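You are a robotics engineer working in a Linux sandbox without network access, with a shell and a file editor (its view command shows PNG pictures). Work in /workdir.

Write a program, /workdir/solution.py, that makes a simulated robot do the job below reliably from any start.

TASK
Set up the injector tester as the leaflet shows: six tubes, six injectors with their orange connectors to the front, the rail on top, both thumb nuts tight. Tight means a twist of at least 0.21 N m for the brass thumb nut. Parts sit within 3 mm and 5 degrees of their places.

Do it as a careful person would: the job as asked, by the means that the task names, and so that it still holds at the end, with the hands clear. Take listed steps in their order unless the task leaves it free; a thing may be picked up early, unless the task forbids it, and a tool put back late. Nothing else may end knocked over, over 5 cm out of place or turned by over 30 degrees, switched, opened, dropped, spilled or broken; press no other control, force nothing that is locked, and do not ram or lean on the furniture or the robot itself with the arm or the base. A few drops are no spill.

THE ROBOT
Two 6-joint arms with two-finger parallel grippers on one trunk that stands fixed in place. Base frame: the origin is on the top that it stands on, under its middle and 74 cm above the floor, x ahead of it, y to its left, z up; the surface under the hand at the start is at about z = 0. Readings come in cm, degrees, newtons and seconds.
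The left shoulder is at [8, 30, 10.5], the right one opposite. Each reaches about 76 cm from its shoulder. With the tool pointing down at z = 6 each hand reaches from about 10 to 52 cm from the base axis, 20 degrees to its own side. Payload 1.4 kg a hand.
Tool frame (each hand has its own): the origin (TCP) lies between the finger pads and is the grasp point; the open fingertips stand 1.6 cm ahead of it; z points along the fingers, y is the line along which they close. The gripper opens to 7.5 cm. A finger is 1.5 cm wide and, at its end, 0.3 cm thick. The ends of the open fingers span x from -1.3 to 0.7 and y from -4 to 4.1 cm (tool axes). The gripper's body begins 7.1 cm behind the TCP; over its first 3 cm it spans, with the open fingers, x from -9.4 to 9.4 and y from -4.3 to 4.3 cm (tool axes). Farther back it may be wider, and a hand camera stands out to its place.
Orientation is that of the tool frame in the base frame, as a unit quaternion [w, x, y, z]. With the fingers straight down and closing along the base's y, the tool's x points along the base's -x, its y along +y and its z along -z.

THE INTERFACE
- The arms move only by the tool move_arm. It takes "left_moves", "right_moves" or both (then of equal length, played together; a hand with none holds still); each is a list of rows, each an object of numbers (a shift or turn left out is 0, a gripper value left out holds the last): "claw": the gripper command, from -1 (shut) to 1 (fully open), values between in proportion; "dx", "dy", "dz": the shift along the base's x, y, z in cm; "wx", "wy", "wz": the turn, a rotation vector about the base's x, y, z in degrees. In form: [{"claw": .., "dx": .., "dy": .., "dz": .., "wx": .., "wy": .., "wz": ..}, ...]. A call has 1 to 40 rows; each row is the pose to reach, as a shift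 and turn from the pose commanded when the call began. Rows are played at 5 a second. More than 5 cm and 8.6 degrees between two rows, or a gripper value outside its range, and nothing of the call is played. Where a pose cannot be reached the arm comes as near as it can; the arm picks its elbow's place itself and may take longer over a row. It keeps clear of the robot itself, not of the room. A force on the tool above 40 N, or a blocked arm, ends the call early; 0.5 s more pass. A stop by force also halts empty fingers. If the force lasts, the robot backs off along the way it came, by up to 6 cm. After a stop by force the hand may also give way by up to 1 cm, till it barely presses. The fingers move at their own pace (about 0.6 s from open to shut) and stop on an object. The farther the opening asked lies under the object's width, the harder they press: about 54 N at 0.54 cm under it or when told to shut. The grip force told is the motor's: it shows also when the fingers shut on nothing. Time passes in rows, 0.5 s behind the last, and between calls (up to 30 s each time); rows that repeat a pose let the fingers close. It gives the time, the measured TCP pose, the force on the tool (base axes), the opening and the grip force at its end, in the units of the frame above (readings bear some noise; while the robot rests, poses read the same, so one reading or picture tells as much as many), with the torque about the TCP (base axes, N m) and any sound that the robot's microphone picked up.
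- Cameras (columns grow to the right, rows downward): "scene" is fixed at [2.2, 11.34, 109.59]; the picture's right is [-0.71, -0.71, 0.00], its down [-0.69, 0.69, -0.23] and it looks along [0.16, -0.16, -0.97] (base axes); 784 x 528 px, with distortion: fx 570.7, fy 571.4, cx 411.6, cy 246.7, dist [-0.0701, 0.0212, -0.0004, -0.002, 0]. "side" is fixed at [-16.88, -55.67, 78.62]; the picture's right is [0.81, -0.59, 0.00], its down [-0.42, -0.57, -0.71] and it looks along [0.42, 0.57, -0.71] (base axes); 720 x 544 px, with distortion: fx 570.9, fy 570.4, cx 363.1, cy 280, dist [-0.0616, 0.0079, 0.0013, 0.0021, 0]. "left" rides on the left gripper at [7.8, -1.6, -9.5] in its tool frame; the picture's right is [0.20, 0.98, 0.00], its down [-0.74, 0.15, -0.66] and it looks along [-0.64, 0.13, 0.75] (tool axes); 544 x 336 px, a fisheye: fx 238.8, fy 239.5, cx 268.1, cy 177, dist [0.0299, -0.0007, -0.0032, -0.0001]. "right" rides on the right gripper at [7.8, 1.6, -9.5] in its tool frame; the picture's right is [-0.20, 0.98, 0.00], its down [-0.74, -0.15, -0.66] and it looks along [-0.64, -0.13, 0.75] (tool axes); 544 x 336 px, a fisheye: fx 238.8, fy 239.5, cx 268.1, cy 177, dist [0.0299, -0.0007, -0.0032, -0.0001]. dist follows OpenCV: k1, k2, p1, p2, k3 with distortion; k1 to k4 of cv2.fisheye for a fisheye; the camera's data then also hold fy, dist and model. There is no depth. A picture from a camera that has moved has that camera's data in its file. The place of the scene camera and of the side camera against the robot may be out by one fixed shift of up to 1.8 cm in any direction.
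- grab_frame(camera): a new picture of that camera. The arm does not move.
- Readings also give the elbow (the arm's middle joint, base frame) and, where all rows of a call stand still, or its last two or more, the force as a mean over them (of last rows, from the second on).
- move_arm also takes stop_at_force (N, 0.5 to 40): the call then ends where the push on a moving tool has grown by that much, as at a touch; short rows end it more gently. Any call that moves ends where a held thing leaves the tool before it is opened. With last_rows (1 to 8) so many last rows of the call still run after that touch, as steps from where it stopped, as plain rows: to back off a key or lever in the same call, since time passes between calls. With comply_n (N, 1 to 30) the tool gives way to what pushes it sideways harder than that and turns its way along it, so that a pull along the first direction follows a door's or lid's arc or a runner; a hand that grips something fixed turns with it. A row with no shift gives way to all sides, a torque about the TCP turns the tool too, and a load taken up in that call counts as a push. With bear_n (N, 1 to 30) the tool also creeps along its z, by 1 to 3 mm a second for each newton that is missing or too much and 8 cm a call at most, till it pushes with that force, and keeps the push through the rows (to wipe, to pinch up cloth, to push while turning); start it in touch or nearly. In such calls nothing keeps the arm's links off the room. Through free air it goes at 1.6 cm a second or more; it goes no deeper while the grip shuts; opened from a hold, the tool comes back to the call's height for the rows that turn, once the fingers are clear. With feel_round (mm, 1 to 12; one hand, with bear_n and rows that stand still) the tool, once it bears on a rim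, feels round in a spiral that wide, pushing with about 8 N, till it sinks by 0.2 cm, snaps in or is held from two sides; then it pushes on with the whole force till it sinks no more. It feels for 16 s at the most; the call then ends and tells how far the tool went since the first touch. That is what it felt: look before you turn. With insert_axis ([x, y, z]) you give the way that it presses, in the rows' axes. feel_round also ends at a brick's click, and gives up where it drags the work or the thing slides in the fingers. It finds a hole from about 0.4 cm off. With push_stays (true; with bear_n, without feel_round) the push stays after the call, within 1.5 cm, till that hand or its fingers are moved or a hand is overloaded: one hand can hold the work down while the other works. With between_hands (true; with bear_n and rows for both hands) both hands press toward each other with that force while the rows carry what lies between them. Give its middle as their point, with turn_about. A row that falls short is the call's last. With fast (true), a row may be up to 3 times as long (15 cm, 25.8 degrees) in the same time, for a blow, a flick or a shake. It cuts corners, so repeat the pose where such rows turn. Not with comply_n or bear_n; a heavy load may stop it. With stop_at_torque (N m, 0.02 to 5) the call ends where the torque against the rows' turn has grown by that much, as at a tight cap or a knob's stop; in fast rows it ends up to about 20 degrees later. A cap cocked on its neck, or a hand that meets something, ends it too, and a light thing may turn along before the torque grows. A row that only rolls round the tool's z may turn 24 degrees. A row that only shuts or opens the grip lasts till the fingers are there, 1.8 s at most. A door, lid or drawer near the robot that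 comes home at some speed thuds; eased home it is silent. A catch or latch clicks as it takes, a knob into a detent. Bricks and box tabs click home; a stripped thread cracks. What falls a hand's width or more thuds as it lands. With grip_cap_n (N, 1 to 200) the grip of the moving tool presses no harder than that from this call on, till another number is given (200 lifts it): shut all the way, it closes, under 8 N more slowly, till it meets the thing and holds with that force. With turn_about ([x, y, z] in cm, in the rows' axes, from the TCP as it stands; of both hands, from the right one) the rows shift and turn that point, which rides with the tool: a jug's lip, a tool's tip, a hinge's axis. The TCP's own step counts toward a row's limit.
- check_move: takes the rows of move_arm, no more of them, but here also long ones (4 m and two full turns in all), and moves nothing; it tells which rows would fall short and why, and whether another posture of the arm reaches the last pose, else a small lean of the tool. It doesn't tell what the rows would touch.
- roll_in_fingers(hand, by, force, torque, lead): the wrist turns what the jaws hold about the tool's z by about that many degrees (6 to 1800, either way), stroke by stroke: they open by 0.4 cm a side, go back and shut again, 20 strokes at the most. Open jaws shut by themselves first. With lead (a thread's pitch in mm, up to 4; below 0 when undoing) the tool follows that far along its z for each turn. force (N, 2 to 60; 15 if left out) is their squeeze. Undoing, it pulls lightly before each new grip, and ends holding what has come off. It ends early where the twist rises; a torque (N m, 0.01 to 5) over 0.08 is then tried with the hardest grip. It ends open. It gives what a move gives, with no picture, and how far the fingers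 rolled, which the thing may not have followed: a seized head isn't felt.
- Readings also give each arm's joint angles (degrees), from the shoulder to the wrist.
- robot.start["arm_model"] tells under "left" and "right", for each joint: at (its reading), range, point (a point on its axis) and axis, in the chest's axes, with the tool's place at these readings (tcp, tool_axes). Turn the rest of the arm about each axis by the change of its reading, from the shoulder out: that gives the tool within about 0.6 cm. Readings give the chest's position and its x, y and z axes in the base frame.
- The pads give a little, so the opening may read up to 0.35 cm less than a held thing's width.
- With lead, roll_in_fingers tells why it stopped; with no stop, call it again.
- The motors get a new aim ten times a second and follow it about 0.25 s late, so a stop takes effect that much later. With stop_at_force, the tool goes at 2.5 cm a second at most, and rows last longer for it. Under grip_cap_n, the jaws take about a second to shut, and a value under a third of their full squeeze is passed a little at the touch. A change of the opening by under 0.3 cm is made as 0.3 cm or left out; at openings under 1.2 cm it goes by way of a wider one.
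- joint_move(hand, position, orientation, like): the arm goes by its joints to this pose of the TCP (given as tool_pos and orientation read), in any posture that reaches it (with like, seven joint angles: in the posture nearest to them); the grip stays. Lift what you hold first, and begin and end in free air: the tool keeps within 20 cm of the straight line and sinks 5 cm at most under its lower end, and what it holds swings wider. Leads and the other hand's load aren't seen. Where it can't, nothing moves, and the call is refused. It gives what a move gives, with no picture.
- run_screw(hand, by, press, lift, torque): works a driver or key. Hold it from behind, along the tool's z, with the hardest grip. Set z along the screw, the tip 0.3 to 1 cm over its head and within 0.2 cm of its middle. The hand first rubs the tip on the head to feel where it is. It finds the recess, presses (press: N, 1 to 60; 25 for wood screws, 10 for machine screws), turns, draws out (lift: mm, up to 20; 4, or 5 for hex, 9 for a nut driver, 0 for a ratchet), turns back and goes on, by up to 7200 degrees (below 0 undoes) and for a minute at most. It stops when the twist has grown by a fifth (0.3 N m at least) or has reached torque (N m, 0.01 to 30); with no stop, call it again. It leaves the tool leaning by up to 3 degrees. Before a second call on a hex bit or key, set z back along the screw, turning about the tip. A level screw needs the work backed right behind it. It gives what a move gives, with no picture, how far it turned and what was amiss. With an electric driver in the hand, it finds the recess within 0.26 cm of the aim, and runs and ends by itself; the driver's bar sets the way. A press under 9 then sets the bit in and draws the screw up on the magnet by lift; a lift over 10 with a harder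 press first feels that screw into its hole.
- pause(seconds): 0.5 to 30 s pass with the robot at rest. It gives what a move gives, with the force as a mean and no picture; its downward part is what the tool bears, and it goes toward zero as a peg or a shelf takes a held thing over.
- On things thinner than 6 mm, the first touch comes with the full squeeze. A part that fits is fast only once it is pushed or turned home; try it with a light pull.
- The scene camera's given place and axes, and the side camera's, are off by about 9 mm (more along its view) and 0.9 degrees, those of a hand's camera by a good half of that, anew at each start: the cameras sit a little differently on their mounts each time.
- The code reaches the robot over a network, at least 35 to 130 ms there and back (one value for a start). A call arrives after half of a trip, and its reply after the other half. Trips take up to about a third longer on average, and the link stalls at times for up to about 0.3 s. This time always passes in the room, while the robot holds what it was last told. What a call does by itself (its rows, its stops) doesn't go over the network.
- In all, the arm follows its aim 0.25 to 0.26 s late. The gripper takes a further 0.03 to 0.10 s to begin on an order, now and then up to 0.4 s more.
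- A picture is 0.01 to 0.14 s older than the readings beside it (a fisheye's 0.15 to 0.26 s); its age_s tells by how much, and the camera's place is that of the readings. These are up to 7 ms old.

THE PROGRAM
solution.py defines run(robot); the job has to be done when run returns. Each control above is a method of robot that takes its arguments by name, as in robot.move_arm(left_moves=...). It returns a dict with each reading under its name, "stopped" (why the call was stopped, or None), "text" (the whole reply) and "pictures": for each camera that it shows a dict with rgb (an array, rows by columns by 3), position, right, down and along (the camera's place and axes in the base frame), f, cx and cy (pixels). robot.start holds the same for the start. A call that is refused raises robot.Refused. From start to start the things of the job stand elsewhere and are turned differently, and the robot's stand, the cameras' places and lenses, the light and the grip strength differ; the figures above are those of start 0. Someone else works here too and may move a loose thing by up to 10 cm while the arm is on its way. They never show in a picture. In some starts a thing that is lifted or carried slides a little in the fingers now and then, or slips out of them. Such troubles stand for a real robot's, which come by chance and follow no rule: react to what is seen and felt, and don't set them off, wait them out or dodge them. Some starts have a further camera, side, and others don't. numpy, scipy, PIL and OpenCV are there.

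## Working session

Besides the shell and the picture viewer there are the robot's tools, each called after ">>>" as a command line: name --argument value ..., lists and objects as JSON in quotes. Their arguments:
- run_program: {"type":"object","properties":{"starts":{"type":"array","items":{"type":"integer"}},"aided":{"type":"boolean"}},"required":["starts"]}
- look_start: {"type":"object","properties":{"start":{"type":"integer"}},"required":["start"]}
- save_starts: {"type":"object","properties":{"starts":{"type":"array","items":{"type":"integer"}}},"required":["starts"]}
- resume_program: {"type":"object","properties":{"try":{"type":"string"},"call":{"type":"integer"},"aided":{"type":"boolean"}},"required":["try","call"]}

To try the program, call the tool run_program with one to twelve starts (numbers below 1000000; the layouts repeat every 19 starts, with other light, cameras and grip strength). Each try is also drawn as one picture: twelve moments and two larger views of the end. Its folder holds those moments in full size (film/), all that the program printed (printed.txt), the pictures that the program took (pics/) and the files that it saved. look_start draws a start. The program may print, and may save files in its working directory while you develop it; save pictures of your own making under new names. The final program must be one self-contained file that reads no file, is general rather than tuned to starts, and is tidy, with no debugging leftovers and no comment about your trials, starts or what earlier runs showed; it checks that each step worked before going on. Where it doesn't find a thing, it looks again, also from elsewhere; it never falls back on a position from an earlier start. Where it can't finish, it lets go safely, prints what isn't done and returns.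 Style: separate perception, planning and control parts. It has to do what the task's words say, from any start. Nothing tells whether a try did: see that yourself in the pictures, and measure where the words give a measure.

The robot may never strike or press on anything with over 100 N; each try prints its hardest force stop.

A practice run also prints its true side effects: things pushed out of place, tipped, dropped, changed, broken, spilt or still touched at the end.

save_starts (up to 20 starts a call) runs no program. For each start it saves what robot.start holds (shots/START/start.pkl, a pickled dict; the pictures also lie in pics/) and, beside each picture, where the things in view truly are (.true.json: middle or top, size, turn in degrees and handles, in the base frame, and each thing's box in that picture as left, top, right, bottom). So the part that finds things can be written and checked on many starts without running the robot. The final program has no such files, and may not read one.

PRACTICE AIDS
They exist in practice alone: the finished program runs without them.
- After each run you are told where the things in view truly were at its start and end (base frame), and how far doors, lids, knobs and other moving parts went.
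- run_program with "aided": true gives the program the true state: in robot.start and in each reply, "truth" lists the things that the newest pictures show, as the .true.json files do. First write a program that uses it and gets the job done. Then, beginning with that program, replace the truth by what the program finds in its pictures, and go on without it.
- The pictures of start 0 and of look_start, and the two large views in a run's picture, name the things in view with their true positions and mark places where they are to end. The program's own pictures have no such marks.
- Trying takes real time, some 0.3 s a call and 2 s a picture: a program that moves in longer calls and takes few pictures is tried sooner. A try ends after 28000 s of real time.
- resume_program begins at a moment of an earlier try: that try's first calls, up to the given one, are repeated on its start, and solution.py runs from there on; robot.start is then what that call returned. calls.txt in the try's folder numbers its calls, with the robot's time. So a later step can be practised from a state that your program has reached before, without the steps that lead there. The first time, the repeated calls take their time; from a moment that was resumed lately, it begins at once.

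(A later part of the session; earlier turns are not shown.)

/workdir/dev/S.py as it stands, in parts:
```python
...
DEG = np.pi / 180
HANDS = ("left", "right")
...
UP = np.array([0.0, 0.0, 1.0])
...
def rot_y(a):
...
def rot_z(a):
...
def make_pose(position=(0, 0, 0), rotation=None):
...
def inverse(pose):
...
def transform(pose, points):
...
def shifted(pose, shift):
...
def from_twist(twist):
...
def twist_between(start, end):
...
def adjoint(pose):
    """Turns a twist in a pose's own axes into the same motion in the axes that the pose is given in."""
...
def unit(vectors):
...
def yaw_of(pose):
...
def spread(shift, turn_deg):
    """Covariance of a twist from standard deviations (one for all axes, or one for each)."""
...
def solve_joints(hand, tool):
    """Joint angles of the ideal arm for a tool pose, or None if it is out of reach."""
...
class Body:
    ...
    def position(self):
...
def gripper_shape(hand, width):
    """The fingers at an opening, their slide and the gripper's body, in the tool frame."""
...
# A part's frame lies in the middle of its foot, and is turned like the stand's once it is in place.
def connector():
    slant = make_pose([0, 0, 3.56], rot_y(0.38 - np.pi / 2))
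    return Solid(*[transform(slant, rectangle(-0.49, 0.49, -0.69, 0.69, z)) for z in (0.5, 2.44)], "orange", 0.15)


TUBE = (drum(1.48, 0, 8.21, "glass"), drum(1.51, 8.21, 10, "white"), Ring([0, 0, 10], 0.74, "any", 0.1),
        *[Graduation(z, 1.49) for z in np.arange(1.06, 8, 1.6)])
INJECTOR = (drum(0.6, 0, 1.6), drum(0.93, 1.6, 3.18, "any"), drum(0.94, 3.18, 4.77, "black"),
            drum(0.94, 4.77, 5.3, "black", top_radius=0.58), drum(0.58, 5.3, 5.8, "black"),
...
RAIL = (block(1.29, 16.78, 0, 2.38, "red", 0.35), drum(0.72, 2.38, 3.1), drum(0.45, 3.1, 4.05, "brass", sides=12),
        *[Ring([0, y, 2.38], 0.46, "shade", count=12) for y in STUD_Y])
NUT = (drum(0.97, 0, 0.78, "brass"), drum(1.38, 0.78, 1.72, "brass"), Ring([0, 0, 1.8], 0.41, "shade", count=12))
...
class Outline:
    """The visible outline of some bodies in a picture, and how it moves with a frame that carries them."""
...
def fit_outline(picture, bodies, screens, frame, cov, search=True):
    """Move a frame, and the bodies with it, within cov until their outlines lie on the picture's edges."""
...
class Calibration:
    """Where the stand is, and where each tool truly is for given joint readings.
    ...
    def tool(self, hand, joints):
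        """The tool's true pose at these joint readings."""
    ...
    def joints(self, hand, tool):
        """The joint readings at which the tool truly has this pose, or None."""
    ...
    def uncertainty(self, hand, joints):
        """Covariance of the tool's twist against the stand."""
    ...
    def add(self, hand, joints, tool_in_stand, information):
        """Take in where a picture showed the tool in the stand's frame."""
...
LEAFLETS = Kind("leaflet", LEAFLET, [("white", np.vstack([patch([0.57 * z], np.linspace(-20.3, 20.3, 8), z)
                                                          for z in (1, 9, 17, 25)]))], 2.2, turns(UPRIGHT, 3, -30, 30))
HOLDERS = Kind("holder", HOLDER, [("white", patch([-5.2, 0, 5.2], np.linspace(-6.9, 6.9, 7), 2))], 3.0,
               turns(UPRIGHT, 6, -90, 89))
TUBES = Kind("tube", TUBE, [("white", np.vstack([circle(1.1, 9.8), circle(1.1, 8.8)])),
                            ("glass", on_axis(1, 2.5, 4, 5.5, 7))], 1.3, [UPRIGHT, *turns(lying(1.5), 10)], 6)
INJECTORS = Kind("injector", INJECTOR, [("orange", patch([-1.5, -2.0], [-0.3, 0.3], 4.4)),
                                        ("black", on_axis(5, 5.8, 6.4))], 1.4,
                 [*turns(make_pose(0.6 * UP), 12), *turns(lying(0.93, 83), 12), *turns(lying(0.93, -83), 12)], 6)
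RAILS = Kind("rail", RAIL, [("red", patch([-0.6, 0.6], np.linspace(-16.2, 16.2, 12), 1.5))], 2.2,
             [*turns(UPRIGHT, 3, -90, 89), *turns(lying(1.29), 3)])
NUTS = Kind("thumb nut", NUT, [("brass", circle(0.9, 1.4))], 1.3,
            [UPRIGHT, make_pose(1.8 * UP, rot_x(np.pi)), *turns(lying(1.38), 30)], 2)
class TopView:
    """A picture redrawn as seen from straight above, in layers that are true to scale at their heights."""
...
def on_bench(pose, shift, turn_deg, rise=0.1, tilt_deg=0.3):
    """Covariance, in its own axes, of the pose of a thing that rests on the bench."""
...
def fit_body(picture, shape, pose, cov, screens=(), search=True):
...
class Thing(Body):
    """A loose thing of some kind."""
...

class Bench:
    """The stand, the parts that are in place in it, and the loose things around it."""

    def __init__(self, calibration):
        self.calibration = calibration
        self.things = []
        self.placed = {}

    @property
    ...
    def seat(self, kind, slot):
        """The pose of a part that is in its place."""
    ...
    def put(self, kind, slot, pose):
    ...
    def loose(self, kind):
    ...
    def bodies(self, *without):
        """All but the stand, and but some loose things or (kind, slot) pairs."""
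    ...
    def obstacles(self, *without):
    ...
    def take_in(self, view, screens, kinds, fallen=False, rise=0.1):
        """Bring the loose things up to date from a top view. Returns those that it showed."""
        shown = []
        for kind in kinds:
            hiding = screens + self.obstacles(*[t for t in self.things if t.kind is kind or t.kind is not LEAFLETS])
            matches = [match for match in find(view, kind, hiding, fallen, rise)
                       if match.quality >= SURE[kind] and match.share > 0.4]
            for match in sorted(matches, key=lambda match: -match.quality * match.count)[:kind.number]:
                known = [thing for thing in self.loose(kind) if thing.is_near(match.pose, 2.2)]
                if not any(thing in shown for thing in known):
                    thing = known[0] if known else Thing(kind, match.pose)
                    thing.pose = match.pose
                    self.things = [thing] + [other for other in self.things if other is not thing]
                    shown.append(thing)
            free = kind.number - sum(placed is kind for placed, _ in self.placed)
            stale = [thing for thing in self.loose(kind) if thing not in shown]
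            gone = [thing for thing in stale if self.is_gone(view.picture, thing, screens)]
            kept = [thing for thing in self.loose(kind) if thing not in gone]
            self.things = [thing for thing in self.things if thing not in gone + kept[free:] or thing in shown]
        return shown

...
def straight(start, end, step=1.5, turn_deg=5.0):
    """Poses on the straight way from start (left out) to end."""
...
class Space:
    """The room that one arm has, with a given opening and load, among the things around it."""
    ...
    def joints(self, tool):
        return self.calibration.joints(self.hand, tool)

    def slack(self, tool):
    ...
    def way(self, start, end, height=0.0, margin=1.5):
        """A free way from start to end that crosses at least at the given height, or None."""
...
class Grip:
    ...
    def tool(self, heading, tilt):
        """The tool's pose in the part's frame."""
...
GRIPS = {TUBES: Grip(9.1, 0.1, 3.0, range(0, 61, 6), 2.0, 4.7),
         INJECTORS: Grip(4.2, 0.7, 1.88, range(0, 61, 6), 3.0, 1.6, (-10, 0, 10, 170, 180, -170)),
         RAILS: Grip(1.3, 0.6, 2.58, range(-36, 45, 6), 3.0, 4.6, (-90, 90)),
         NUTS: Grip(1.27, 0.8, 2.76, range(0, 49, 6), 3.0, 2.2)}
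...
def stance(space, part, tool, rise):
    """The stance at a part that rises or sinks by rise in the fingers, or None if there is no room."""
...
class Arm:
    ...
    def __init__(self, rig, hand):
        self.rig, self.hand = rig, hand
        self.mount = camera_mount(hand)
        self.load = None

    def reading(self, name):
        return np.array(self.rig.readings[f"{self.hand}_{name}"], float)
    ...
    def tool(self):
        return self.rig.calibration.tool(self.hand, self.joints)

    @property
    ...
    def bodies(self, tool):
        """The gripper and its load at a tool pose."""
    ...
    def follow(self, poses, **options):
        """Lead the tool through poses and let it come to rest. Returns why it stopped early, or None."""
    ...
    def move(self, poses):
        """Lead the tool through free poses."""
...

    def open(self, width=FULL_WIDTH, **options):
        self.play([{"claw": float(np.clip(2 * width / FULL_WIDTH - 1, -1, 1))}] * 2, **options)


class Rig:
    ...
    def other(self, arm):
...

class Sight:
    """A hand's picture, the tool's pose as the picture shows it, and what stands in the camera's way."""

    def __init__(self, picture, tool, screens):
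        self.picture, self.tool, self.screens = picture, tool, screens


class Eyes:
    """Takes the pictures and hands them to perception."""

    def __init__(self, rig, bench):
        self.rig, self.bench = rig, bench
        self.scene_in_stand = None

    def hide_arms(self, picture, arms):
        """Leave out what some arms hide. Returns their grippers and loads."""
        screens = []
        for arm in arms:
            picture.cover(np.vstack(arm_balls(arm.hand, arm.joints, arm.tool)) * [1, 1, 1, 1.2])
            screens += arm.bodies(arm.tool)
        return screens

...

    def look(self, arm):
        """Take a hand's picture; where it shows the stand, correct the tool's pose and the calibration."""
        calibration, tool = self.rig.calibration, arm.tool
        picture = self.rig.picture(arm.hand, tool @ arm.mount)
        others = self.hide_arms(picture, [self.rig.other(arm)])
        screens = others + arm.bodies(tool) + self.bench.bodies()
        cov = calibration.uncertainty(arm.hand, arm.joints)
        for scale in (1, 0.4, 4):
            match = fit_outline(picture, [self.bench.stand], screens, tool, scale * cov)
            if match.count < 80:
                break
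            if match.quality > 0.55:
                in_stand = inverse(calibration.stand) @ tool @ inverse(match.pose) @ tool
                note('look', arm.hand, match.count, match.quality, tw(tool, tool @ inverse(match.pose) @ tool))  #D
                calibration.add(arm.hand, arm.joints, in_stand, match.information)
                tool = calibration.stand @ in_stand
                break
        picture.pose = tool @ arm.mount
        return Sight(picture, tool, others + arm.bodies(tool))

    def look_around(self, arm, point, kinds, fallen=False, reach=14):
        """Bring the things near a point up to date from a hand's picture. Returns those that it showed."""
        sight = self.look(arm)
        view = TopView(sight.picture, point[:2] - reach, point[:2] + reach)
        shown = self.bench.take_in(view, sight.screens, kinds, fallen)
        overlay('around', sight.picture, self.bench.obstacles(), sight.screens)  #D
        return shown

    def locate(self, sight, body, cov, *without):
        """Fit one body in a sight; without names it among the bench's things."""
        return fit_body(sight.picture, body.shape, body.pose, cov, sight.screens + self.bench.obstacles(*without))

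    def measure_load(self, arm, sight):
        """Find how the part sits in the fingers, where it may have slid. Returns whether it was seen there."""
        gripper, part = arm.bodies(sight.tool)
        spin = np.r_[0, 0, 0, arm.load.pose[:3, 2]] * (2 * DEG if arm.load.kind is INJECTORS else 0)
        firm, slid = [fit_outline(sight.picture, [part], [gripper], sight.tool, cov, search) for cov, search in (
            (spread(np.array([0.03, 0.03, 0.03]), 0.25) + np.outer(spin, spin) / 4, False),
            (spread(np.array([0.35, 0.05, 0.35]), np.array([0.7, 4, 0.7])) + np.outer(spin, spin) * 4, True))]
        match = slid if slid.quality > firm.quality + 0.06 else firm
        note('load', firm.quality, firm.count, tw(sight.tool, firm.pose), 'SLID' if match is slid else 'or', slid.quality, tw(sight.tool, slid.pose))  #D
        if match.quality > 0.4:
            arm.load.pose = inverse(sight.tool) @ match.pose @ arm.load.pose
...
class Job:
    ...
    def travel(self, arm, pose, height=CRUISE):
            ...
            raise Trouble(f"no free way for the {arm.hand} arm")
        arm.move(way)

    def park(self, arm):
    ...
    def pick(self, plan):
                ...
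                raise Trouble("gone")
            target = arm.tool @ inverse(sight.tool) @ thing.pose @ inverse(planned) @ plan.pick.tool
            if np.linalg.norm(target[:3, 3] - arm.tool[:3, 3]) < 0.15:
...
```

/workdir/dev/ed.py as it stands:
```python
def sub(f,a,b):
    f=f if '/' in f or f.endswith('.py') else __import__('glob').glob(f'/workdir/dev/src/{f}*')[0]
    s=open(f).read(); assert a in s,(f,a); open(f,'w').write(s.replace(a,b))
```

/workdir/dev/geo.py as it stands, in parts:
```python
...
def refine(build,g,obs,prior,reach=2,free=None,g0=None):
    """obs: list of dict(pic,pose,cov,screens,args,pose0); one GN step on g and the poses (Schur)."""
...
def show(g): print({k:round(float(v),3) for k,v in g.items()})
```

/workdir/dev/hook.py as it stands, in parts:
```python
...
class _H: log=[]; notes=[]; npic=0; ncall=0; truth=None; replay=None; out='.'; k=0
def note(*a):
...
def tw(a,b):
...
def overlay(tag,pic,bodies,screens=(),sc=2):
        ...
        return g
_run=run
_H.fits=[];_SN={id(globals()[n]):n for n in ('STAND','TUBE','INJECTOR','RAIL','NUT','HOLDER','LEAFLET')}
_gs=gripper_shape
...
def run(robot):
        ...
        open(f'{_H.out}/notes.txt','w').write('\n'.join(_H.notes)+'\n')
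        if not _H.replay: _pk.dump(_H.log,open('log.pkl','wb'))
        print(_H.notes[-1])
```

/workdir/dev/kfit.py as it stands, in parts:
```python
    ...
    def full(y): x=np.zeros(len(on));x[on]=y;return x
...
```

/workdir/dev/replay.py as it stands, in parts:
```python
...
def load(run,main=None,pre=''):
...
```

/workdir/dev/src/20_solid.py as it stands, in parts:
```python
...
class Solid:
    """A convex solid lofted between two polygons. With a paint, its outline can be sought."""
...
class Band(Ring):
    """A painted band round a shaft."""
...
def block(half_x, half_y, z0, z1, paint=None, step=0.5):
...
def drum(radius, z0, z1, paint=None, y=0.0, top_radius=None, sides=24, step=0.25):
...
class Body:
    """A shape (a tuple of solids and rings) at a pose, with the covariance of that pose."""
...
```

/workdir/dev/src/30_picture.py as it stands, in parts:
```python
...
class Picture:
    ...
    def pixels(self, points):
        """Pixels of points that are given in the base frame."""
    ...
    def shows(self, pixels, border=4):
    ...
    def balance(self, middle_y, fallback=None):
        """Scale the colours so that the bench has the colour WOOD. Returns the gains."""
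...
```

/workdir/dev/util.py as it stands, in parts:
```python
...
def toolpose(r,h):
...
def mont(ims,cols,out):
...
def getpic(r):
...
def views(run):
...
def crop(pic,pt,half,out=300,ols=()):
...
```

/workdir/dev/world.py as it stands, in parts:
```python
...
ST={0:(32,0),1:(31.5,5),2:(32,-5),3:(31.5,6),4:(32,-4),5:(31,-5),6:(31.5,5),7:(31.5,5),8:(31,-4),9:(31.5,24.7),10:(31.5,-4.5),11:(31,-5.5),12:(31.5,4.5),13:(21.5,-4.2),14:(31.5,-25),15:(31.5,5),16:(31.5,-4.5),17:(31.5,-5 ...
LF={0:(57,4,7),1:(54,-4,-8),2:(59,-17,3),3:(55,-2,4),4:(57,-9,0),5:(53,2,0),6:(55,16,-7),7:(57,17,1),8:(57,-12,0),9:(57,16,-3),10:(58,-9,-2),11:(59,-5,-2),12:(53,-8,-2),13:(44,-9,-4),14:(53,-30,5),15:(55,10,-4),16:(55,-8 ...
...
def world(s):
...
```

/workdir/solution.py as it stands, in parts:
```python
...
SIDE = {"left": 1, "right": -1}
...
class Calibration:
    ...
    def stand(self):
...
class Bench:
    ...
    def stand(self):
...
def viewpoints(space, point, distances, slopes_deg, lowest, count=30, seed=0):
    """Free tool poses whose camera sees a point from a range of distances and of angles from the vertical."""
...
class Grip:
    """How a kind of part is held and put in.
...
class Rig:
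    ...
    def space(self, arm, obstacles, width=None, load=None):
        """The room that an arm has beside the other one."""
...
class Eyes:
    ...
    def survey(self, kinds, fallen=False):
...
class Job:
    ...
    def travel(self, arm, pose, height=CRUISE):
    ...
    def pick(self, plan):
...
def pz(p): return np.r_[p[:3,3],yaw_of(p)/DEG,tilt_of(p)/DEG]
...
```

```bash
cd /workdir/dev && cat > inj2.py <<'E'
from geo import *
import re
def inj(g):
    P=make_pose([0,0,g['cz']],rot_y(g['ca']-np.pi/2))
    def rr(z):
        h,w,c=g['ch'],g['cw'],g['cc']
        return transform(P,[[x,y,z] for x,y in ((-h,-w+c),(-h+c,-w),(h-c,-w),(h,-w+c),(h,w-c),(h-c,w),(-h+c,w),(-h,w-c))])
    return (drum(g['r00'],g['zf'],g['z00'],'any',top_radius=g['r0']),drum(g['r0'],g['z00'],g['zs'],'any'),Band(g['rg'],g['zg0'],g['zg1'],'green'),
      drum(g['rs'],g['zs'],g['z0'],'any'),drum(g['rb'],g['z0'],g['z1'],'black'),drum(g['rb'],g['z1'],g['z2'],'black',top_radius=g['rn']),drum(g['rn'],g['z2'],g['z3'],'black'),
      drum(g['rk'],g['z3'],g['z5'],'black'),drum(g['rk'],g['z5'],6.8,'black',top_radius=g['rt']),
      Solid(rr(.5),rr(g['cl']),'orange',.15))
g0=dict(r00=.5,zf=0.,z00=.15,r0=.68,zs=1.5,rg=.7,zg0=.6,zg1=.85,rs=.9,z0=3.18,rb=.94,z1=4.77,z2=5.3,rn=.58,z3=5.8,rk=.69,z5=6.57,rt=.55,cz=3.56,ca=.38,ch=.49,cw=.69,cl=2.44,cc=.08)
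def inplane(p):
    ax=unit(p[:3,2]*[1,0,1]);R=Rotation.from_rotvec(np.cross(p[:3,2],ax)).as_matrix()@p[:3,:3];c=transform(p,[0,0,4.2])*[1,0,1];return make_pose(c-4.2*ax,R)
def covin(p,s,pit,spin):
    A=adjoint(inverse(p));sp=np.r_[0,0,0,0,0,spin*DEG]
    return A@spread(np.array([s,.03,s]),np.array([.4,pit,.4]))@A.T+np.outer(sp,sp)
if __name__=='__main__':
  obs=[]
  for run in ('008_start10','008_start12'):
    L=pickle.load(open(f'../runs/{run}/log.pkl','rb'));st=pickle.load(open(f'../runs/{run}/state.pkl','rb'));cal=Calibration();cal.__dict__=st['cal']
    txt=open(f'../runs/{run}/notes.txt').read()
    for blk in txt.split('== PLAN injector')[1:]:
        h=blk.split()[1];cs=[int(c) for c in re.findall(r'\[(\d+)\] load',blk)];pose=None
        for c in cs[:2]:
            r=next(L[k][2] for k in range(c,0,-1) if L[k][0]=='move_arm');p=getpic(L[c][2]);tool=cal.tool(h,solve_joints(h,toolpose(r,h)));p.pose=tool@st['mounts'][h];gain=p.balance(0,globals().get('gain'));p.pose=st['mounts'][h]
            scr=[Body(gripper_shape(h,1.8),np.eye(4))]
            if pose is None:
                up=unit(tool[2,:3]*[1,0,1]);ms=[]
                for sp in (-12,0,12):
                    R=np.c_[np.cross([0,1,0],up),[0,1,0],up]@rot_z(sp*DEG);q=make_pose(np.array([0,0,.7])-4.2*up,R)
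                    ms.append(fit_body(p,inj(g0),q,covin(q,.2,2,6),scr))
                pose=max(ms,key=lambda m:m.quality).pose;print(run,c,[round(m.quality,2) for m in ms])
            obs.append(dict(pic=p,pose=pose,screens=scr,hand=1,up=tool[2,:3],id=(run,c)))
  for v in views('006_start1')+views('006_start7'):
    if 'h' not in v: continue
    p=v['pic']
    for i,t in enumerate(v['truth']):
        if t['name']!='fuel injector': continue
        c=np.array(t['centre']);pose=make_pose([c[0],c[1],.6],rot_z((t['yaw']+90)*DEG))@make_pose([.75,0,0])
        if np.linalg.norm(c-p.pose[:3,3])>15 or not p.shows(p.pixels(c),15): continue
        scr=[Body(gripper_shape(v['h'],7.5),v['tool']),Body((block(4,4,-.6,1.6),),pose)]
        m=fit_body(p,inj(g0),pose,on_bench(pose,.8,1.5),scr)
        if m.quality>.5: obs.append(dict(pic=p,pose=m.pose,screens=scr,hand=0,true=pose,id=(v['run'],i)))
  g=dict(g0);print(len(obs))
  for it in range(10):
    for o in obs:
        if o['hand']: o['pose0']=inplane(o['pose']);o['cov']=covin(o['pose0'],.3,3,6)
        else: o['pose0']=make_pose([*o['pose'][:2,3],.6],o['true'][:3,:3]);o['cov']=on_bench(o['pose0'],.3,1.,.08)
    g=refine(inj,g,obs,{'*':.1},3 if it<5 else 2,g0=g0)
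  print();show(g);pickle.dump(g,open('inj.pkl','wb'))
  for o in obs:
    if o['hand']:
        P=o['pose'];m=fit_body(o['pic'],inj(g),P,spread(.001,.001),o['screens'],False)
        print(o['id'],round(m.quality,2),m.count,'tip',P[:3,3],'grip',transform(P,[0,0,4.2]),'roll %.1f dpitch %.1f'%(P[1,2]/DEG,np.cross(o['up'],P[:3,2])[1]/DEG))
  mont([crop(o['pic'],transform(o['pose'],[0,0,3.6]),3.8,300,[Outline(o['pic'],[Body(inj(g),o['pose'])],o['screens'],o['pose'])]) for o in obs[1:24:3]],4,'../v/a.png')
E
rm -f ../v/a.png; time python3 inj2.py
```

```text
008_start10 197 [np.float64(0.72), np.float64(0.7), np.float64(0.69)]
008_start10 233 [np.float64(0.54), np.float64(0.64), np.float64(0.62)]
008_start10 265 [np.float64(0.59), np.float64(0.57), np.float64(0.56)]
008_start10 299 [np.float64(0.56), np.float64(0.56), np.float64(0.54)]
008_start10 329 [np.float64(0.63), np.float64(0.66), np.float64(0.68)]
008_start10 361 [np.float64(0.67), np.float64(0.72), np.float64(0.65)]
008_start12 192 [np.float64(0.67), np.float64(0.69), np.float64(0.68)]
008_start12 226 [np.float64(0.7), np.float64(0.72), np.float64(0.71)]
008_start12 255 [np.float64(0.7), np.float64(0.7), np.float64(0.7)]
008_start12 284 [np.float64(0.67), np.float64(0.68), np.float64(0.61)]
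008_start12 318 [np.float64(0.7), np.float64(0.75), np.float64(0.72)]
008_start12 346 [np.float64(0.69), np.float64(0.75), np.float64(0.79)]
60
med 0.387 6881; med 0.269 7090; med 0.245 7160; med 0.24 7060; med 0.242 7086; med 0.232 6934; med 0.229 6966; med 0.225 6955; med 0.229 6948; med 0.223 6950; 
{'r00': 0.492, 'zf': 0.01, 'z00': 0.222, 'r0': 0.688, 'zs': 1.592, 'rg': 0.698, 'zg0': 0.59, 'zg1': 0.817, 'rs': 0.928, 'z0': 3.2, 'rb': 0.942, 'z1': 4.786, 'z2': 5.393, 'rn': 0.539, 'z3': 5.908, 'rk': 0.691, 'z5': 6.588, 'rt': 0.519, 'cz': 3.574, 'ca': 0.378, 'ch': 0.546, 'cw': 0.741, 'cl': 2.414, 'cc': 0.129}
('008_start10', 197) 0.83 169 tip [2.736 0.033 3.881] grip [-0.091  0.019  0.775] roll -0.2 dpitch 0.7
('008_start10', 200) 0.81 169 tip [2.756 0.029 3.845] grip [-0.081  0.018  0.748] roll -0.1 dpitch 0.9
('008_start10', 233) 0.72 148 tip [1.657 0.013 4.485] grip [-0.091  0.01   0.666] roll -0.0 dpitch 0.9
('008_start10', 236) 0.65 153 tip [1.681 0.024 4.467] grip [-0.099  0.015  0.663] roll -0.1 dpitch 1.5
('008_start10', 265) 0.71 153 tip [1.5   0.007 4.729] grip [0.104 0.01  0.768] roll 0.0 dpitch 1.3
('008_start10', 268) 0.7 158 tip [1.497 0.011 4.743] grip [0.097 0.006 0.783] roll -0.1 dpitch 1.7
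('008_start10', 299) 0.65 146 tip [0.983 0.008 4.766] grip [0.039 0.011 0.673] roll 0.0 dpitch 0.9
('008_start10', 302) 0.71 147 tip [1.001 0.009 4.748] grip [0.047 0.009 0.657] roll -0.0 dpitch 0.8
('008_start10', 329) 0.74 144 tip [0.839 0.    4.867] grip [-0.09   0.005  0.772] roll 0.1 dpitch 1.0
('008_start10', 332) 0.73 144 tip [0.841 0.009 4.875] grip [-0.099  0.007  0.782] roll -0.0 dpitch 0.6
('008_start10', 361) 0.8 157 tip [3.086 0.02  3.527] grip [-0.11   0.013  0.803] roll -0.1 dpitch 1.9
('008_start10', 364) 0.84 156 tip [3.09  0.029 3.531] grip [-0.106  0.02   0.805] roll -0.1 dpitch 2.1
('008_start12', 192) 0.89 176 tip [3.147 0.005 3.498] grip [-0.007 -0.001  0.725] roll -0.1 dpitch 1.0
('008_start12', 195) 0.84 176 tip [ 3.149 -0.004  3.496] grip [ 0.003 -0.001  0.713] roll 0.1 dpitch -3.1
('008_start12', 226) 0.85 176 tip [ 2.149 -0.01   4.369] grip [-0.295 -0.006  0.953] roll 0.1 dpitch 0.2
('008_start12', 229) 0.84 158 tip [ 2.158 -0.013  4.367] grip [-0.274 -0.002  0.943] roll 0.1 dpitch -4.3
('008_start12', 255) 0.75 170 tip [2.387 0.002 4.011] grip [-0.082  0.004  0.613] roll 0.0 dpitch -0.4
('008_start12', 258) 0.83 171 tip [ 2.391 -0.004  4.026] grip [-0.098 -0.001  0.643] roll 0.0 dpitch -0.1
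('008_start12', 284) 0.69 156 tip [1.625 0.004 4.634] grip [-0.121  0.001  0.814] roll -0.0 dpitch 0.9
('008_start12', 287) 0.81 156 tip [1.635 0.    4.636] grip [-0.136 -0.003  0.827] roll -0.1 dpitch 0.4
('008_start12', 318) 0.78 153 tip [ 1.329 -0.008  4.748] grip [-0.011 -0.001  0.768] roll 0.1 dpitch 0.6
('008_start12', 321) 0.77 154 tip [1.319 0.    4.761] grip [-0.051  0.003  0.79 ] roll 0.0 dpitch 0.7
('008_start12', 346) 0.86 170 tip [3.086 0.003 3.423] grip [-0.056  0.     0.636] roll -0.0 dpitch 0.4
('008_start12', 349) 0.84 171 tip [ 3.091 -0.002  3.42 ] grip [-0.045 -0.001  0.627] roll 0.0 dpitch 0.2
real	0m12.203s
user	0m11.711s
sys	0m0.908s
```

View /workdir/v/a.png

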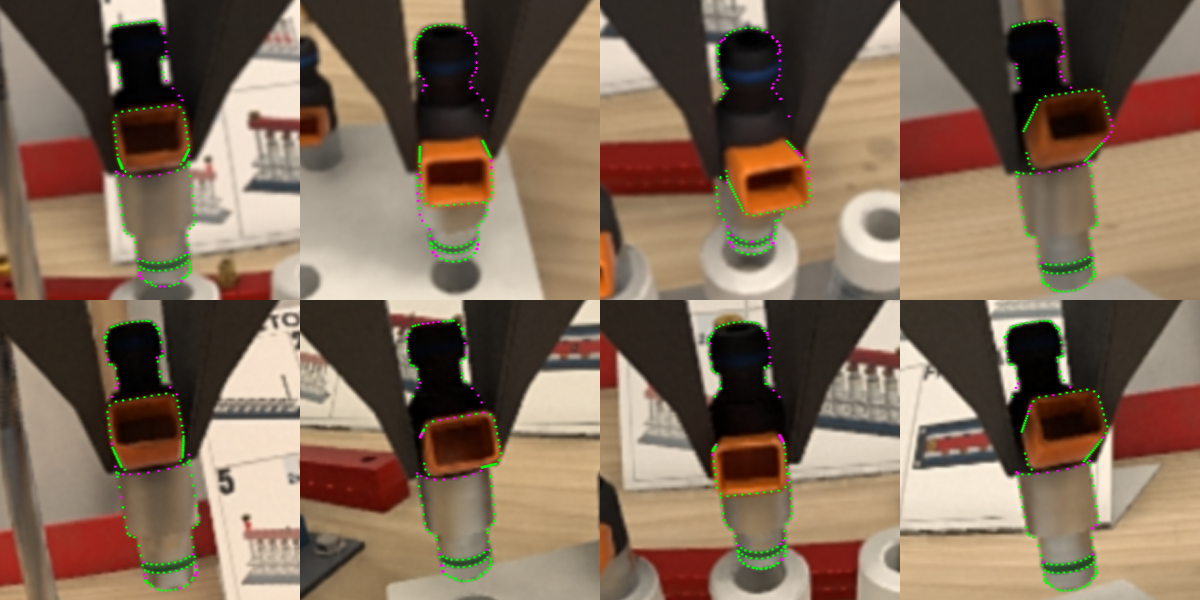

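```bash
cd /workdir/dev && python3 - <<'E'
from ed import sub
s=open('src/26_things.py').read()
a=s.index('def connector');b=s.index('TUBE = ')
s=s[:a]+'''def connector():
    slant = make_pose([0, 0, 3.574], rot_y(0.378 - np.pi / 2))
    half = np.array([[0.546, -0.61], [0.546, 0.61], [0.417, 0.74], [-0.417, 0.74]])
    faces = [np.c_[np.vstack([half, -half]), np.full(8, z)] for z in (0.5, 2.414)]
    return Solid(*[transform(slant, face) for face in faces], "orange", 0.2)


'''+s[b:]
a=s.index('INJECTOR = ');b=s.index('RAIL = ')
s=s[:a]+'''INJECTOR = (drum(0.49, 0, 0.22, "any", top_radius=0.69), drum(0.69, 0.22, 1.6, "any"), Band(0.7, 0.59, 0.82, "green"),
            drum(0.93, 1.6, 3.2, "any"), drum(0.94, 3.2, 4.79, "black"),
            drum(0.94, 4.79, 5.39, "black", top_radius=0.54), drum(0.54, 5.39, 5.9, "black"),
            drum(0.69, 5.9, 6.59, "black"), drum(0.69, 6.59, 6.8, "black", top_radius=0.52), connector())
'''+s[b:]
open('src/26_things.py','w').write(s)

sub('70','''        self.load = None

    def reading''','''        self.trim = np.eye(4)
        self.load = None

    def reading''')
sub('70','''        return self.rig.calibration.tool(self.hand, self.joints)
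''','''        """The tool's true pose: that of the calibration, trimmed by what the last picture from nearby showed."""
        return self.rig.calibration.tool(self.hand, self.joints) @ self.trim
''')
sub('70','''joints(self.hand, tool)
        if joints is None:''','''joints(self.hand, tool @ inverse(self.trim))
        if joints is None:''')
sub('70','''    def open(self''','''    def creep(self, tool, sink=0.0, **options):
        """Take most of a short way to a pose, as the joints overshoot it when they break loose, and sink further."""
        near = self.tool @ from_twist(0.7 * twist_between(self.tool, tool))
        return self.follow(straight(self.tool, shifted(near, -sink * UP), 0.4), **options)

    def open(self''')
s=open('src/75_eyes.py').read()
a=s.index('class Sight');b=s.index('class Eyes')
s=s[:a]+'''class Sight:
    """A hand's picture, and the grippers and loads that may stand in the camera's way."""

    def __init__(self, picture, screens):
        self.picture, self.screens = picture, screens


'''+s[b:]
a=s.index('    def look(self')
s=s[:a]+'''    def look(self, arm):
        """Take a hand's picture; where it shows the stand, correct the tool's pose and the calibration."""
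        arm.trim = np.eye(4)
        calibration, tool = self.rig.calibration, arm.tool
        picture = self.rig.picture(arm.hand, tool @ arm.mount)
        others = self.hide_arms(picture, [self.rig.other(arm)])
        screens = others + arm.bodies(tool) + self.bench.bodies()
        cov = calibration.uncertainty(arm.hand, arm.joints)
        for scale in (1, 0.4, 4):
            match = fit_outline(picture, [self.bench.stand], screens, tool, scale * cov)
            if match.count < 80:
                break
            if match.quality > 0.55:
                in_stand = inverse(calibration.stand) @ tool @ inverse(match.pose) @ tool
                note('look', arm.hand, match.count, match.quality, tw(tool, tool @ inverse(match.pose) @ tool))  #D
                calibration.add(arm.hand, arm.joints, in_stand, match.information)
                arm.trim = inverse(arm.tool) @ calibration.stand @ in_stand
                break
        picture.pose = arm.tool @ arm.mount
        return Sight(picture, others + arm.bodies(arm.tool))

    def look_around(self, arm, point, kinds, fallen=False, reach=14):
        """Bring the things near a point up to date from a hand's picture. Returns those that it showed."""
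        sight = self.look(arm)
        view = TopView(sight.picture, point[:2] - reach, point[:2] + reach)
        shown = self.bench.take_in(view, sight.screens, kinds, fallen)
        overlay('around', sight.picture, self.bench.obstacles(), sight.screens)  #D
        return shown

    def locate(self, sight, body, cov, *without):
        """Fit one body in a sight; without names it among the bench's things."""
        return fit_body(sight.picture, body.shape, body.pose, cov, sight.screens + self.bench.obstacles(*without))

    def measure_load(self, arm, sight):
        """Find how the part sits in the fingers, where it may have slid. Returns whether it was seen there."""
        arm.load.pose = between_pads(arm.load)
        tool = arm.tool
        gripper, part = arm.bodies(tool)
        screens = [gripper] + self.bench.obstacles()
        spin = np.r_[0, 0, 0, arm.load.pose[:3, 2]] * (2 * DEG if arm.load.kind is INJECTORS else 0)
        firm, slid = [fit_outline(sight.picture, [part], screens, tool, cov) for cov in (
            spread(np.array([0.08, 0.03, 0.08]), np.array([0.3, 0.7, 0.3])) + np.outer(spin, spin),
            spread(np.array([0.35, 0.03, 0.35]), np.array([0.3, 4, 0.3])) + np.outer(spin, spin) * 4)]
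        match = slid if slid.quality > firm.quality + 0.04 else firm
        note('load', firm.quality, firm.count, tw(tool, firm.pose), 'SLID' if match is slid else 'or', slid.quality, tw(tool, slid.pose))  #D
        if match.quality > 0.4:
            arm.load.pose = inverse(tool) @ match.pose @ arm.load.pose
        overlay('load', sight.picture, [*arm.bodies(tool), *self.bench.obstacles()])  #D
        return match.quality > 0.4


'''
open('src/75_eyes.py','w').write(s)
sub('57','''class Bench:''','''def between_pads(thing):
    """The pose in the tool frame into which the pads press a thing from its given pose in that frame."""
    across = thing.pose[1, :3]
    if thing.kind is RAILS:
        flat = np.sign(across) * (np.arange(3) == np.abs(across).argmax())
    else:
        flat = unit(across * [1, 1, 0])
    held = transform(inverse(thing.pose), [0, 0, 0.5])
    held = np.array([0, held[1], 1.19]) if thing.kind is RAILS else held * UP
    turn = thing.pose[:3, :3] @ Rotation.from_rotvec(np.cross(flat, across)).as_matrix()
    return make_pose(transform(thing.pose, held) * [1, 0, 1] - turn @ held, turn)


class Bench:''')
sub('80','''        arm.move(way)
''','''        arm.trim = np.eye(4)
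        arm.move(way)
''')
sub('80','arm.tool @ inverse(sight.tool) @ thing.pose','thing.pose')
sub('80','inverse(sight.tool) @ thing.pose','inverse(arm.tool) @ thing.pose')
sub('80','sight.tool','arm.tool')
s=open('hook.py').read()
s=s.replace("_run=run\n",'''def _kinds(): return {k.name:k for k in (LEAFLETS,HOLDERS,RAILS,TUBES,INJECTORS,NUTS)}
def keep(job):
    _pk.dump(dict(cal=job.rig.calibration.__dict__,mounts={h:a.mount for h,a in job.rig.arms.items()},scene=job.eyes.scene_in_stand,placed={(k.name,s):p for (k,s),p in job.bench.placed.items()},gains=job.rig.gains,
      things=[(t.kind.name,t.pose) for t in job.bench.things],loads={h:(a.load.kind.name,a.load.pose) for h,a in job.rig.arms.items() if a.load}),open(f'{_H.out}/state{_H.ncall:04d}.pkl','wb'))
def restore(job):
    import base64
    if not globals().get('_STATE'): return False
    s=_pk.loads(base64.b64decode(_STATE));K=_kinds();job.rig.calibration.__dict__.update(s['cal']);job.eyes.scene_in_stand=s['scene'];job.rig.gains=s.get('gains',{})
    for h,a in job.rig.arms.items():
        a.mount=s['mounts'][h]
        if h in s.get('loads',{}): a.load=Thing(K[s['loads'][h][0]],s['loads'][h][1])
    job.bench.placed={(K[k],i):p for (k,i),p in s['placed'].items()};job.bench.things=[Thing(K[k],p) for k,p in s.get('things',[])]
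    if 'left_tool_pos' not in job.rig.readings: job.rig.readings=job.rig.robot.pause(seconds=.5)
    return True
def tr(name,p):
    t=[t for t in _H.truth or [] if name[-4:] in t['name'] and 'holder' not in t['name']]
    t=min(t,key=lambda t:np.linalg.norm(np.array(t['centre'])-p),default=None)
    return t and (t['centre'],t['yaw'],t['tilt'],t['foot_top_z'])
def snd(r): return [l for l in r['text'].split('\\n') if not l.startswith(('left_','right_','chest','time_s','stopped in'))and 'allow a turn' not in l]
_run=run
''')
s=s.replace("        if not _H.replay: _pk.dump(_H.log,open('log.pkl','wb'))","        if not _H.replay: _pk.dump(_H.log,open('log.pkl','wb'));_pk.dump(_H.fits,open('fits.pkl','wb'))")
open('hook.py','w').write(s+'\n')
E
cat > probe.sh <<'E'
#!/bin/bash
# probe.sh p7.py [state.pkl]  -> solution.py
cd /workdir/dev; ./mk.sh; cat S.py $1 hook.py > ../solution.py
if [ -n "$2" ]; then echo "_STATE='$(base64 -w0 $2)'" >> ../solution.py; fi
python3 -m py_compile ../solution.py
E
cat > t2.py <<'E'
from world import *
Z=np.zeros((0,4))
for s in (10,0,9,13,14,18):
    b=world(s)
    for k in (TUBES,INJECTORS):
        for t in b.loose(k): b.things.remove(t)
        for i in range(6): b.put(k,i,b.seat(k,i))
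    th=b.loose(RAILS)[0];print(s,ST[s],th.position,round(yaw_of(th.pose)/DEG),[t.position[:2] for t in b.loose(NUTS)],LF[s])
    for h in HANDS:
        sp=[Space(h,b.calibration,b.obstacles(th),Z,2.58+p) for p in (2,.7)]
        for hdg in (90,-90):
          for off in (-3,0,3):
            ok=[];ok2=[]
            for tilt in range(-48,61,6):
                t=make_pose([0,off,0])@GRIPS[RAILS].tool(hdg*DEG,tilt*DEG);P=th.pose if abs(yaw_of(th.pose))<np.pi/2 else th.pose@make_pose(rotation=rot_z(np.pi))
                if stance(sp[0],th,P@t,3): ok.append(tilt)
                if stance(sp[1],Body(RAIL,b.seat(RAILS,0)),b.seat(RAILS,0)@t,5.4): ok2.append(tilt)
            if off==0 : print('   ',h,hdg,off,'pick',ok,'place',ok2)
E
./mk.sh; python3 t2.py
```

```text
10 (31.5, -4.5) [48.7  2.5  0. ] -11 [array([57.3, 19.7]), array([ 50.1, -30.8])] (58, -9, -2)
    left 90 0 pick [-42, -36, -30, -24, -18, -12, -6] place []
    left -90 0 pick [24, 30, 36, 42, 48] place [30]
    right 90 0 pick [24, 30, 36, 42, 48] place [30]
    right -90 0 pick [] place []
0 (32, 0) [46.9  0.4  0. ] -18 [array([46.9, 28. ]), array([ 49.8, -22.9])] (57, 4, 7)
    left 90 0 pick [-36, -30, -24, -18, -12, -6] place []
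    left -90 0 pick [24, 30, 36, 42, 48] place [30]
    right 90 0 pick [18, 24, 30, 36, 42, 48] place [30]
    right -90 0 pick [] place []
9 (31.5, 24.7) [46.8 20.9  0. ] -18 [array([42.2, 51.4]), array([40.2, -2.5])] (57, 16, -3)
    left 90 0 pick [-36, -30, -24, -18, -12, -6, 0, 6, 12, 18, 24, 30, 36, 42, 48] place []
    left -90 0 pick [-42, -36, -30, -24, -18, -12, -6, 0, 6, 12, 18, 24, 30, 36] place []
    right 90 0 pick [48] place []
    right -90 0 pick [] place []
13 (21.5, -4.2) [35.1 -8.2  0. ] 170 [array([38.4, 14.9]), array([ 36.6, -28.8])] (44, -9, -4)
    left 90 0 pick [] place []
    left -90 0 pick [6, 12, 18, 24, 30, 36, 42, 48] place [24, 30]
    right 90 0 pick [-12, -6, 0, 6, 12, 18, 24, 30, 36, 42, 48] place [18, 24, 30]
    right -90 0 pick [] place []
14 (31.5, -25) [ 43.4 -20.8   0. ] -9 [array([51.8,  2.7]), array([ 43.9, -52.7])] (53, -30, 5)
    left 90 0 pick [] place []
    left -90 0 pick [] place []
    right 90 0 pick [-24, -18, -12, -6, 0, 6, 12, 18, 24, 30, 36, 42, 48] place []
    right -90 0 pick [-42, -36, -30, -24, -18, -12, -6, 0, 6, 12] place []
18 (26, 28.9) [40.  28.3  0. ] 18 [array([43.6, 48.7]), array([39.6,  6.1])] (49, 18, 2)
    left 90 0 pick [-42, -36, -30, -24, -18, -12, -6, 0, 6, 12, 18] place []
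    left -90 0 pick [-30, -24, -18, -12, -6, 0, 6, 12, 18, 24, 30, 36, 42, 48] place []
    right 90 0 pick [] place []
    right -90 0 pick [] place []
```

```bash
cd /workdir/dev && cat > t3.py <<'E'
from util import *
V=views('006_start1')+views('006_start7');ims=[]
for name,hz,half in (('red fuel rail',3.2,1.6),('brass thumb nut',1,1.8)):
  c=[]
  for v in V:
    if 'h' not in v: continue
    for t in v['truth']:
        if t['name']!=name: continue
        p=v['pic'];pose=make_pose([*t['centre'][:2],0],rot_z((t['yaw']+90)*DEG));d=np.linalg.norm(pose[:3,3]+hz*UP-p.pose[:3,3])
        if d<18 and p.shows(p.pixels(pose[:3,3]),15): c.append((d,p,pose,v))
  for d,p,pose,v in sorted(c,key=lambda x:x[0])[:5]:
    m=fit_body(p,RAIL if 'rail' in name else NUT,pose,on_bench(pose,.8,1.5),[Body(gripper_shape(v['h'],7.5),v['tool'])]);ims.append(crop(p,m.pose[:3,3]+hz*UP,half,220))
mont(ims,5,'../v/a.png')
E
rm ../v/a.png; python3 t3.py
```

```text
(no output)
```

View /workdir/v/a.png

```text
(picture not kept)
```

```bash
cd /workdir/dev
cat > p7.py <<'E'
GRIPS[RAILS]=Grip(3.3,0.6,1.3,range(12,49,6),3.0,4.6,range(-180,180,15))
def run(robot):
    job=Job(robot);restore(job);b=job.bench;E=job.eyes
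    E.survey((LEAFLETS,HOLDERS,RAILS,NUTS))
    plan=job.plan(b.loose(RAILS),b.seat(RAILS,0));arm=job.rig.arms[plan.hand];oth=job.rig.other(arm)
    note('PLAN',plan.hand,plan.cost,plan.pick.tool[:3,2],plan.place.tool[:3,2])
    job.pick(plan);note(tr('rail',arm.tool[:3,3]),snd(job.rig.readings),pz(arm.tool@arm.load.pose));keep(job)
    job.travel(arm,shifted(plan.goal,5.6*UP)@inverse(arm.load.pose))
    s=E.look(arm);E.measure_load(arm,s);note(tr('rail',arm.tool[:3,3]),pz(arm.tool@arm.load.pose),arm.force);keep(job)
    for seed,(y,sl) in enumerate(((0,(45,60)),(15*SIDE[oth.hand],(95,115)))):
        sp=job.rig.space(oth,b.obstacles());ps=viewpoints(sp,transform(b.stand.pose,[0,y,20]),(20,28) if y==0 else (14,22),sl,3,seed=seed)
        job.travel(oth,max(ps,key=sp.slack),3);s=E.look(oth);overlay('obs',s.picture,[*arm.bodies(arm.tool),*b.obstacles()])
    E.survey((NUTS,))
E
./probe.sh p7.py ../runs/008_start10/state.pkl; tail -2 ../runs/008_start10/calls.txt | cut -c1-100
```

```text
389 769.5 s move_arm
390 770.5 s move_armbash: ./probe.sh: Permission denied
```

>>> resume_program --try "008_start10" --call 390 --aided true

```text
start 10: the program ran to its end; ended at 801 s after 11 calls; force stops 1, the hardest at 58 N; side effects: injector is still touched; picture: runs/009_start10/film.png
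truly, at the start (base frame, cm): measuring tube middle [20.9, 16.3, 5.0], turned -99.0 degrees; fuel injector middle [22.6, -36.0, 4.0], turned -76.0 degrees; measuring tube middle [25.8, 25.0, 5.0], turned 85.0 degrees; fuel injector middle [23.8, -40.9, 4.0], turned -76.0 degrees; measuring tube middle [28.1, 31.9, 5.0], turned -77.0 degrees; fuel injector middle [25.0, -45.7, 4.0], turned -76.0 degrees; measuring tube middle [31.8, 20.2, 5.0], turned -107.0 degrees; fuel injector middle [28.9, -34.4, 4.0], turned -76.0 degrees; measuring tube middle [47.7, 25.7, 5.0], turned -88.0 degrees; fuel injector middle [30.1, -39.3, 4.0], turned -76.0 degrees; measuring tube middle [34.0, 33.7, 5.0], turned -64.0 degrees; fuel injector middle [31.3, -44.1, 4.0], turned -76.0 degrees; red fuel rail middle [48.7, 2.5, 2.1], turned -101.0 degrees; brass thumb nut middle [57.3, 19.7, 1.0], turned -58.0 degrees; brass thumb nut middle [50.1, -30.8, 1.0], turned -91.0 degrees; injector holder middle [27.5, -40.0, 1.1], turned -76.0 degrees
truly, at the end (base frame, cm): measuring tube middle [31.5, -16.5, 7.0], turned -79.0 degrees; fuel injector middle [30.8, 6.5, 13.8], turned -89.0 degrees; measuring tube middle [31.5, 6.5, 7.0], turned 104.0 degrees; fuel injector middle [30.8, 1.9, 13.8], turned -90.0 degrees; measuring tube middle [31.6, -11.9, 7.0], turned -139.0 degrees; fuel injector middle [30.8, -2.7, 13.8], turned -90.0 degrees; measuring tube middle [31.5, -7.3, 7.0], turned -107.0 degrees; fuel injector middle [30.8, -7.3, 13.8], turned -90.0 degrees; measuring tube middle [31.5, 1.9, 7.0], turned -99.0 degrees; fuel injector middle [31.1, -11.7, 13.9], turned -94.0 degrees; measuring tube middle [31.5, -2.7, 7.0], turned -74.0 degrees; fuel injector middle [30.7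, -16.5, 13.8], turned -91.0 degrees; red fuel rail middle [48.7, 2.5, 2.1], turned -101.0 degrees; brass thumb nut middle [57.3, 19.7, 1.0], turned -58.0 degrees; brass thumb nut middle [50.1, -30.8, 1.0], turned -91.0 degrees; injector holder middle [27.5, -39.9, 1.1], turned -76.0 degrees
^^^^^^^^^^^^^^^
  File "solution.py", line 1576, in run
    job=Job(robot);job.prepare()
                   ~~~~~~~~~~~^^
  File "solution.py", line 1467, in prepare
    self.calibrate(arm)
    ~~~~~~~~~~~~~~^^^^^
  File "solution.py", line 1481, in calibrate
    self.travel(arm, pose)
    ~~~~~~~~~~~^^^^^^^^^^^
  File "solution.py", line 1454, in travel
    arm.move(way)
    ~~~~~~~~^^^^^
  File "solution.py", line 1289, in move
    raise Trouble(f"the {self.hand} arm stopped: {stopped}")
<run_path>.Trouble: the right arm stopped: stopped in row 25 (right hand): the force on the tool passed its limit at 58 N (the readings are from after the stop); the commanded pose is now the measured one

[11] calls 11 real 21.77 in calls 17.63
```

```bash
cd /workdir/dev && chmod +x probe.sh && ./probe.sh p7.py ../runs/008_start10/state.pkl && grep -c "restore(job)" ../solution.py
```

```text
2
```

>>> resume_program --try "008_start10" --call 390 --aided true

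```text
start 10: the program ran to its end; ended at 823 s after 19 calls; force stops 0; side effects: test rail is still touched; picture: runs/010_start10/film.png
truly, at the start (base frame, cm): measuring tube middle [20.9, 16.3, 5.0], turned -99.0 degrees; fuel injector middle [22.6, -36.0, 4.0], turned -76.0 degrees; measuring tube middle [25.8, 25.0, 5.0], turned 85.0 degrees; fuel injector middle [23.8, -40.9, 4.0], turned -76.0 degrees; measuring tube middle [28.1, 31.9, 5.0], turned -77.0 degrees; fuel injector middle [25.0, -45.7, 4.0], turned -76.0 degrees; measuring tube middle [31.8, 20.2, 5.0], turned -107.0 degrees; fuel injector middle [28.9, -34.4, 4.0], turned -76.0 degrees; measuring tube middle [47.7, 25.7, 5.0], turned -88.0 degrees; fuel injector middle [30.1, -39.3, 4.0], turned -76.0 degrees; measuring tube middle [34.0, 33.7, 5.0], turned -64.0 degrees; fuel injector middle [31.3, -44.1, 4.0], turned -76.0 degrees; red fuel rail middle [48.7, 2.5, 2.1], turned -101.0 degrees; brass thumb nut middle [57.3, 19.7, 1.0], turned -58.0 degrees; brass thumb nut middle [50.1, -30.8, 1.0], turned -91.0 degrees; injector holder middle [27.5, -40.0, 1.1], turned -76.0 degrees
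truly, at the end (base frame, cm): measuring tube middle [31.5, -16.5, 7.0], turned -79.0 degrees; fuel injector middle [30.8, 6.5, 13.8], turned -89.0 degrees; measuring tube middle [31.5, 6.5, 7.0], turned 104.0 degrees; fuel injector middle [30.8, 1.9, 13.8], turned -90.0 degrees; measuring tube middle [31.5, -11.9, 7.0], turned -138.0 degrees; fuel injector middle [30.8, -2.7, 13.8], turned -90.0 degrees; measuring tube middle [31.5, -7.3, 7.0], turned -107.0 degrees; fuel injector middle [30.8, -7.3, 13.8], turned -90.0 degrees; measuring tube middle [31.5, 1.9, 7.0], turned -99.0 degrees; fuel injector middle [30.8, -11.9, 13.8], turned -90.0 degrees; measuring tube middle [31.5, -2.7, 7.0], turned -74.0 degrees; fuel injector middle [30.7, -16.5, 13.8], turned -91.0 degrees; red fuel rail middle [31.3, -4.5, 23.0], turned -64.0 degrees; brass thumb nut middle [57.3, 19.7, 1.0], turned -58.0 degrees; brass thumb nut middle [50.1, -30.8, 1.0], turned -91.0 degrees; leaflet middle [67.7, -10.5, 13.3], turned -91.0 degrees
Traceback (most recent call last):
  File "solution.py", line 1657, in run
    try: _run(_Proxy(robot))
         ~~~~^^^^^^^^^^^^^^^
  File "solution.py", line 1590, in run
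    job.travel(oth,max(ps,key=sp.slack),3);s=E.look(oth);overlay('obs',s.picture,[*arm.bodies(arm.tool),*b.obstacles()])
    ~~~~~~~~~~^^^^^^^^^^^^^^^^^^^^^^^^^^^^
  File "solution.py", line 1496, in travel
    arm.move(way)
    ~~~~~~~~^^^^^
  File "solution.py", line 1321, in move
    raise Trouble(f"the {self.hand} arm stopped: {stopped}")
<run_path>.Trouble: the left arm stopped: the arm fell short

[19] calls 19 real 45.57 in calls 40.07
```

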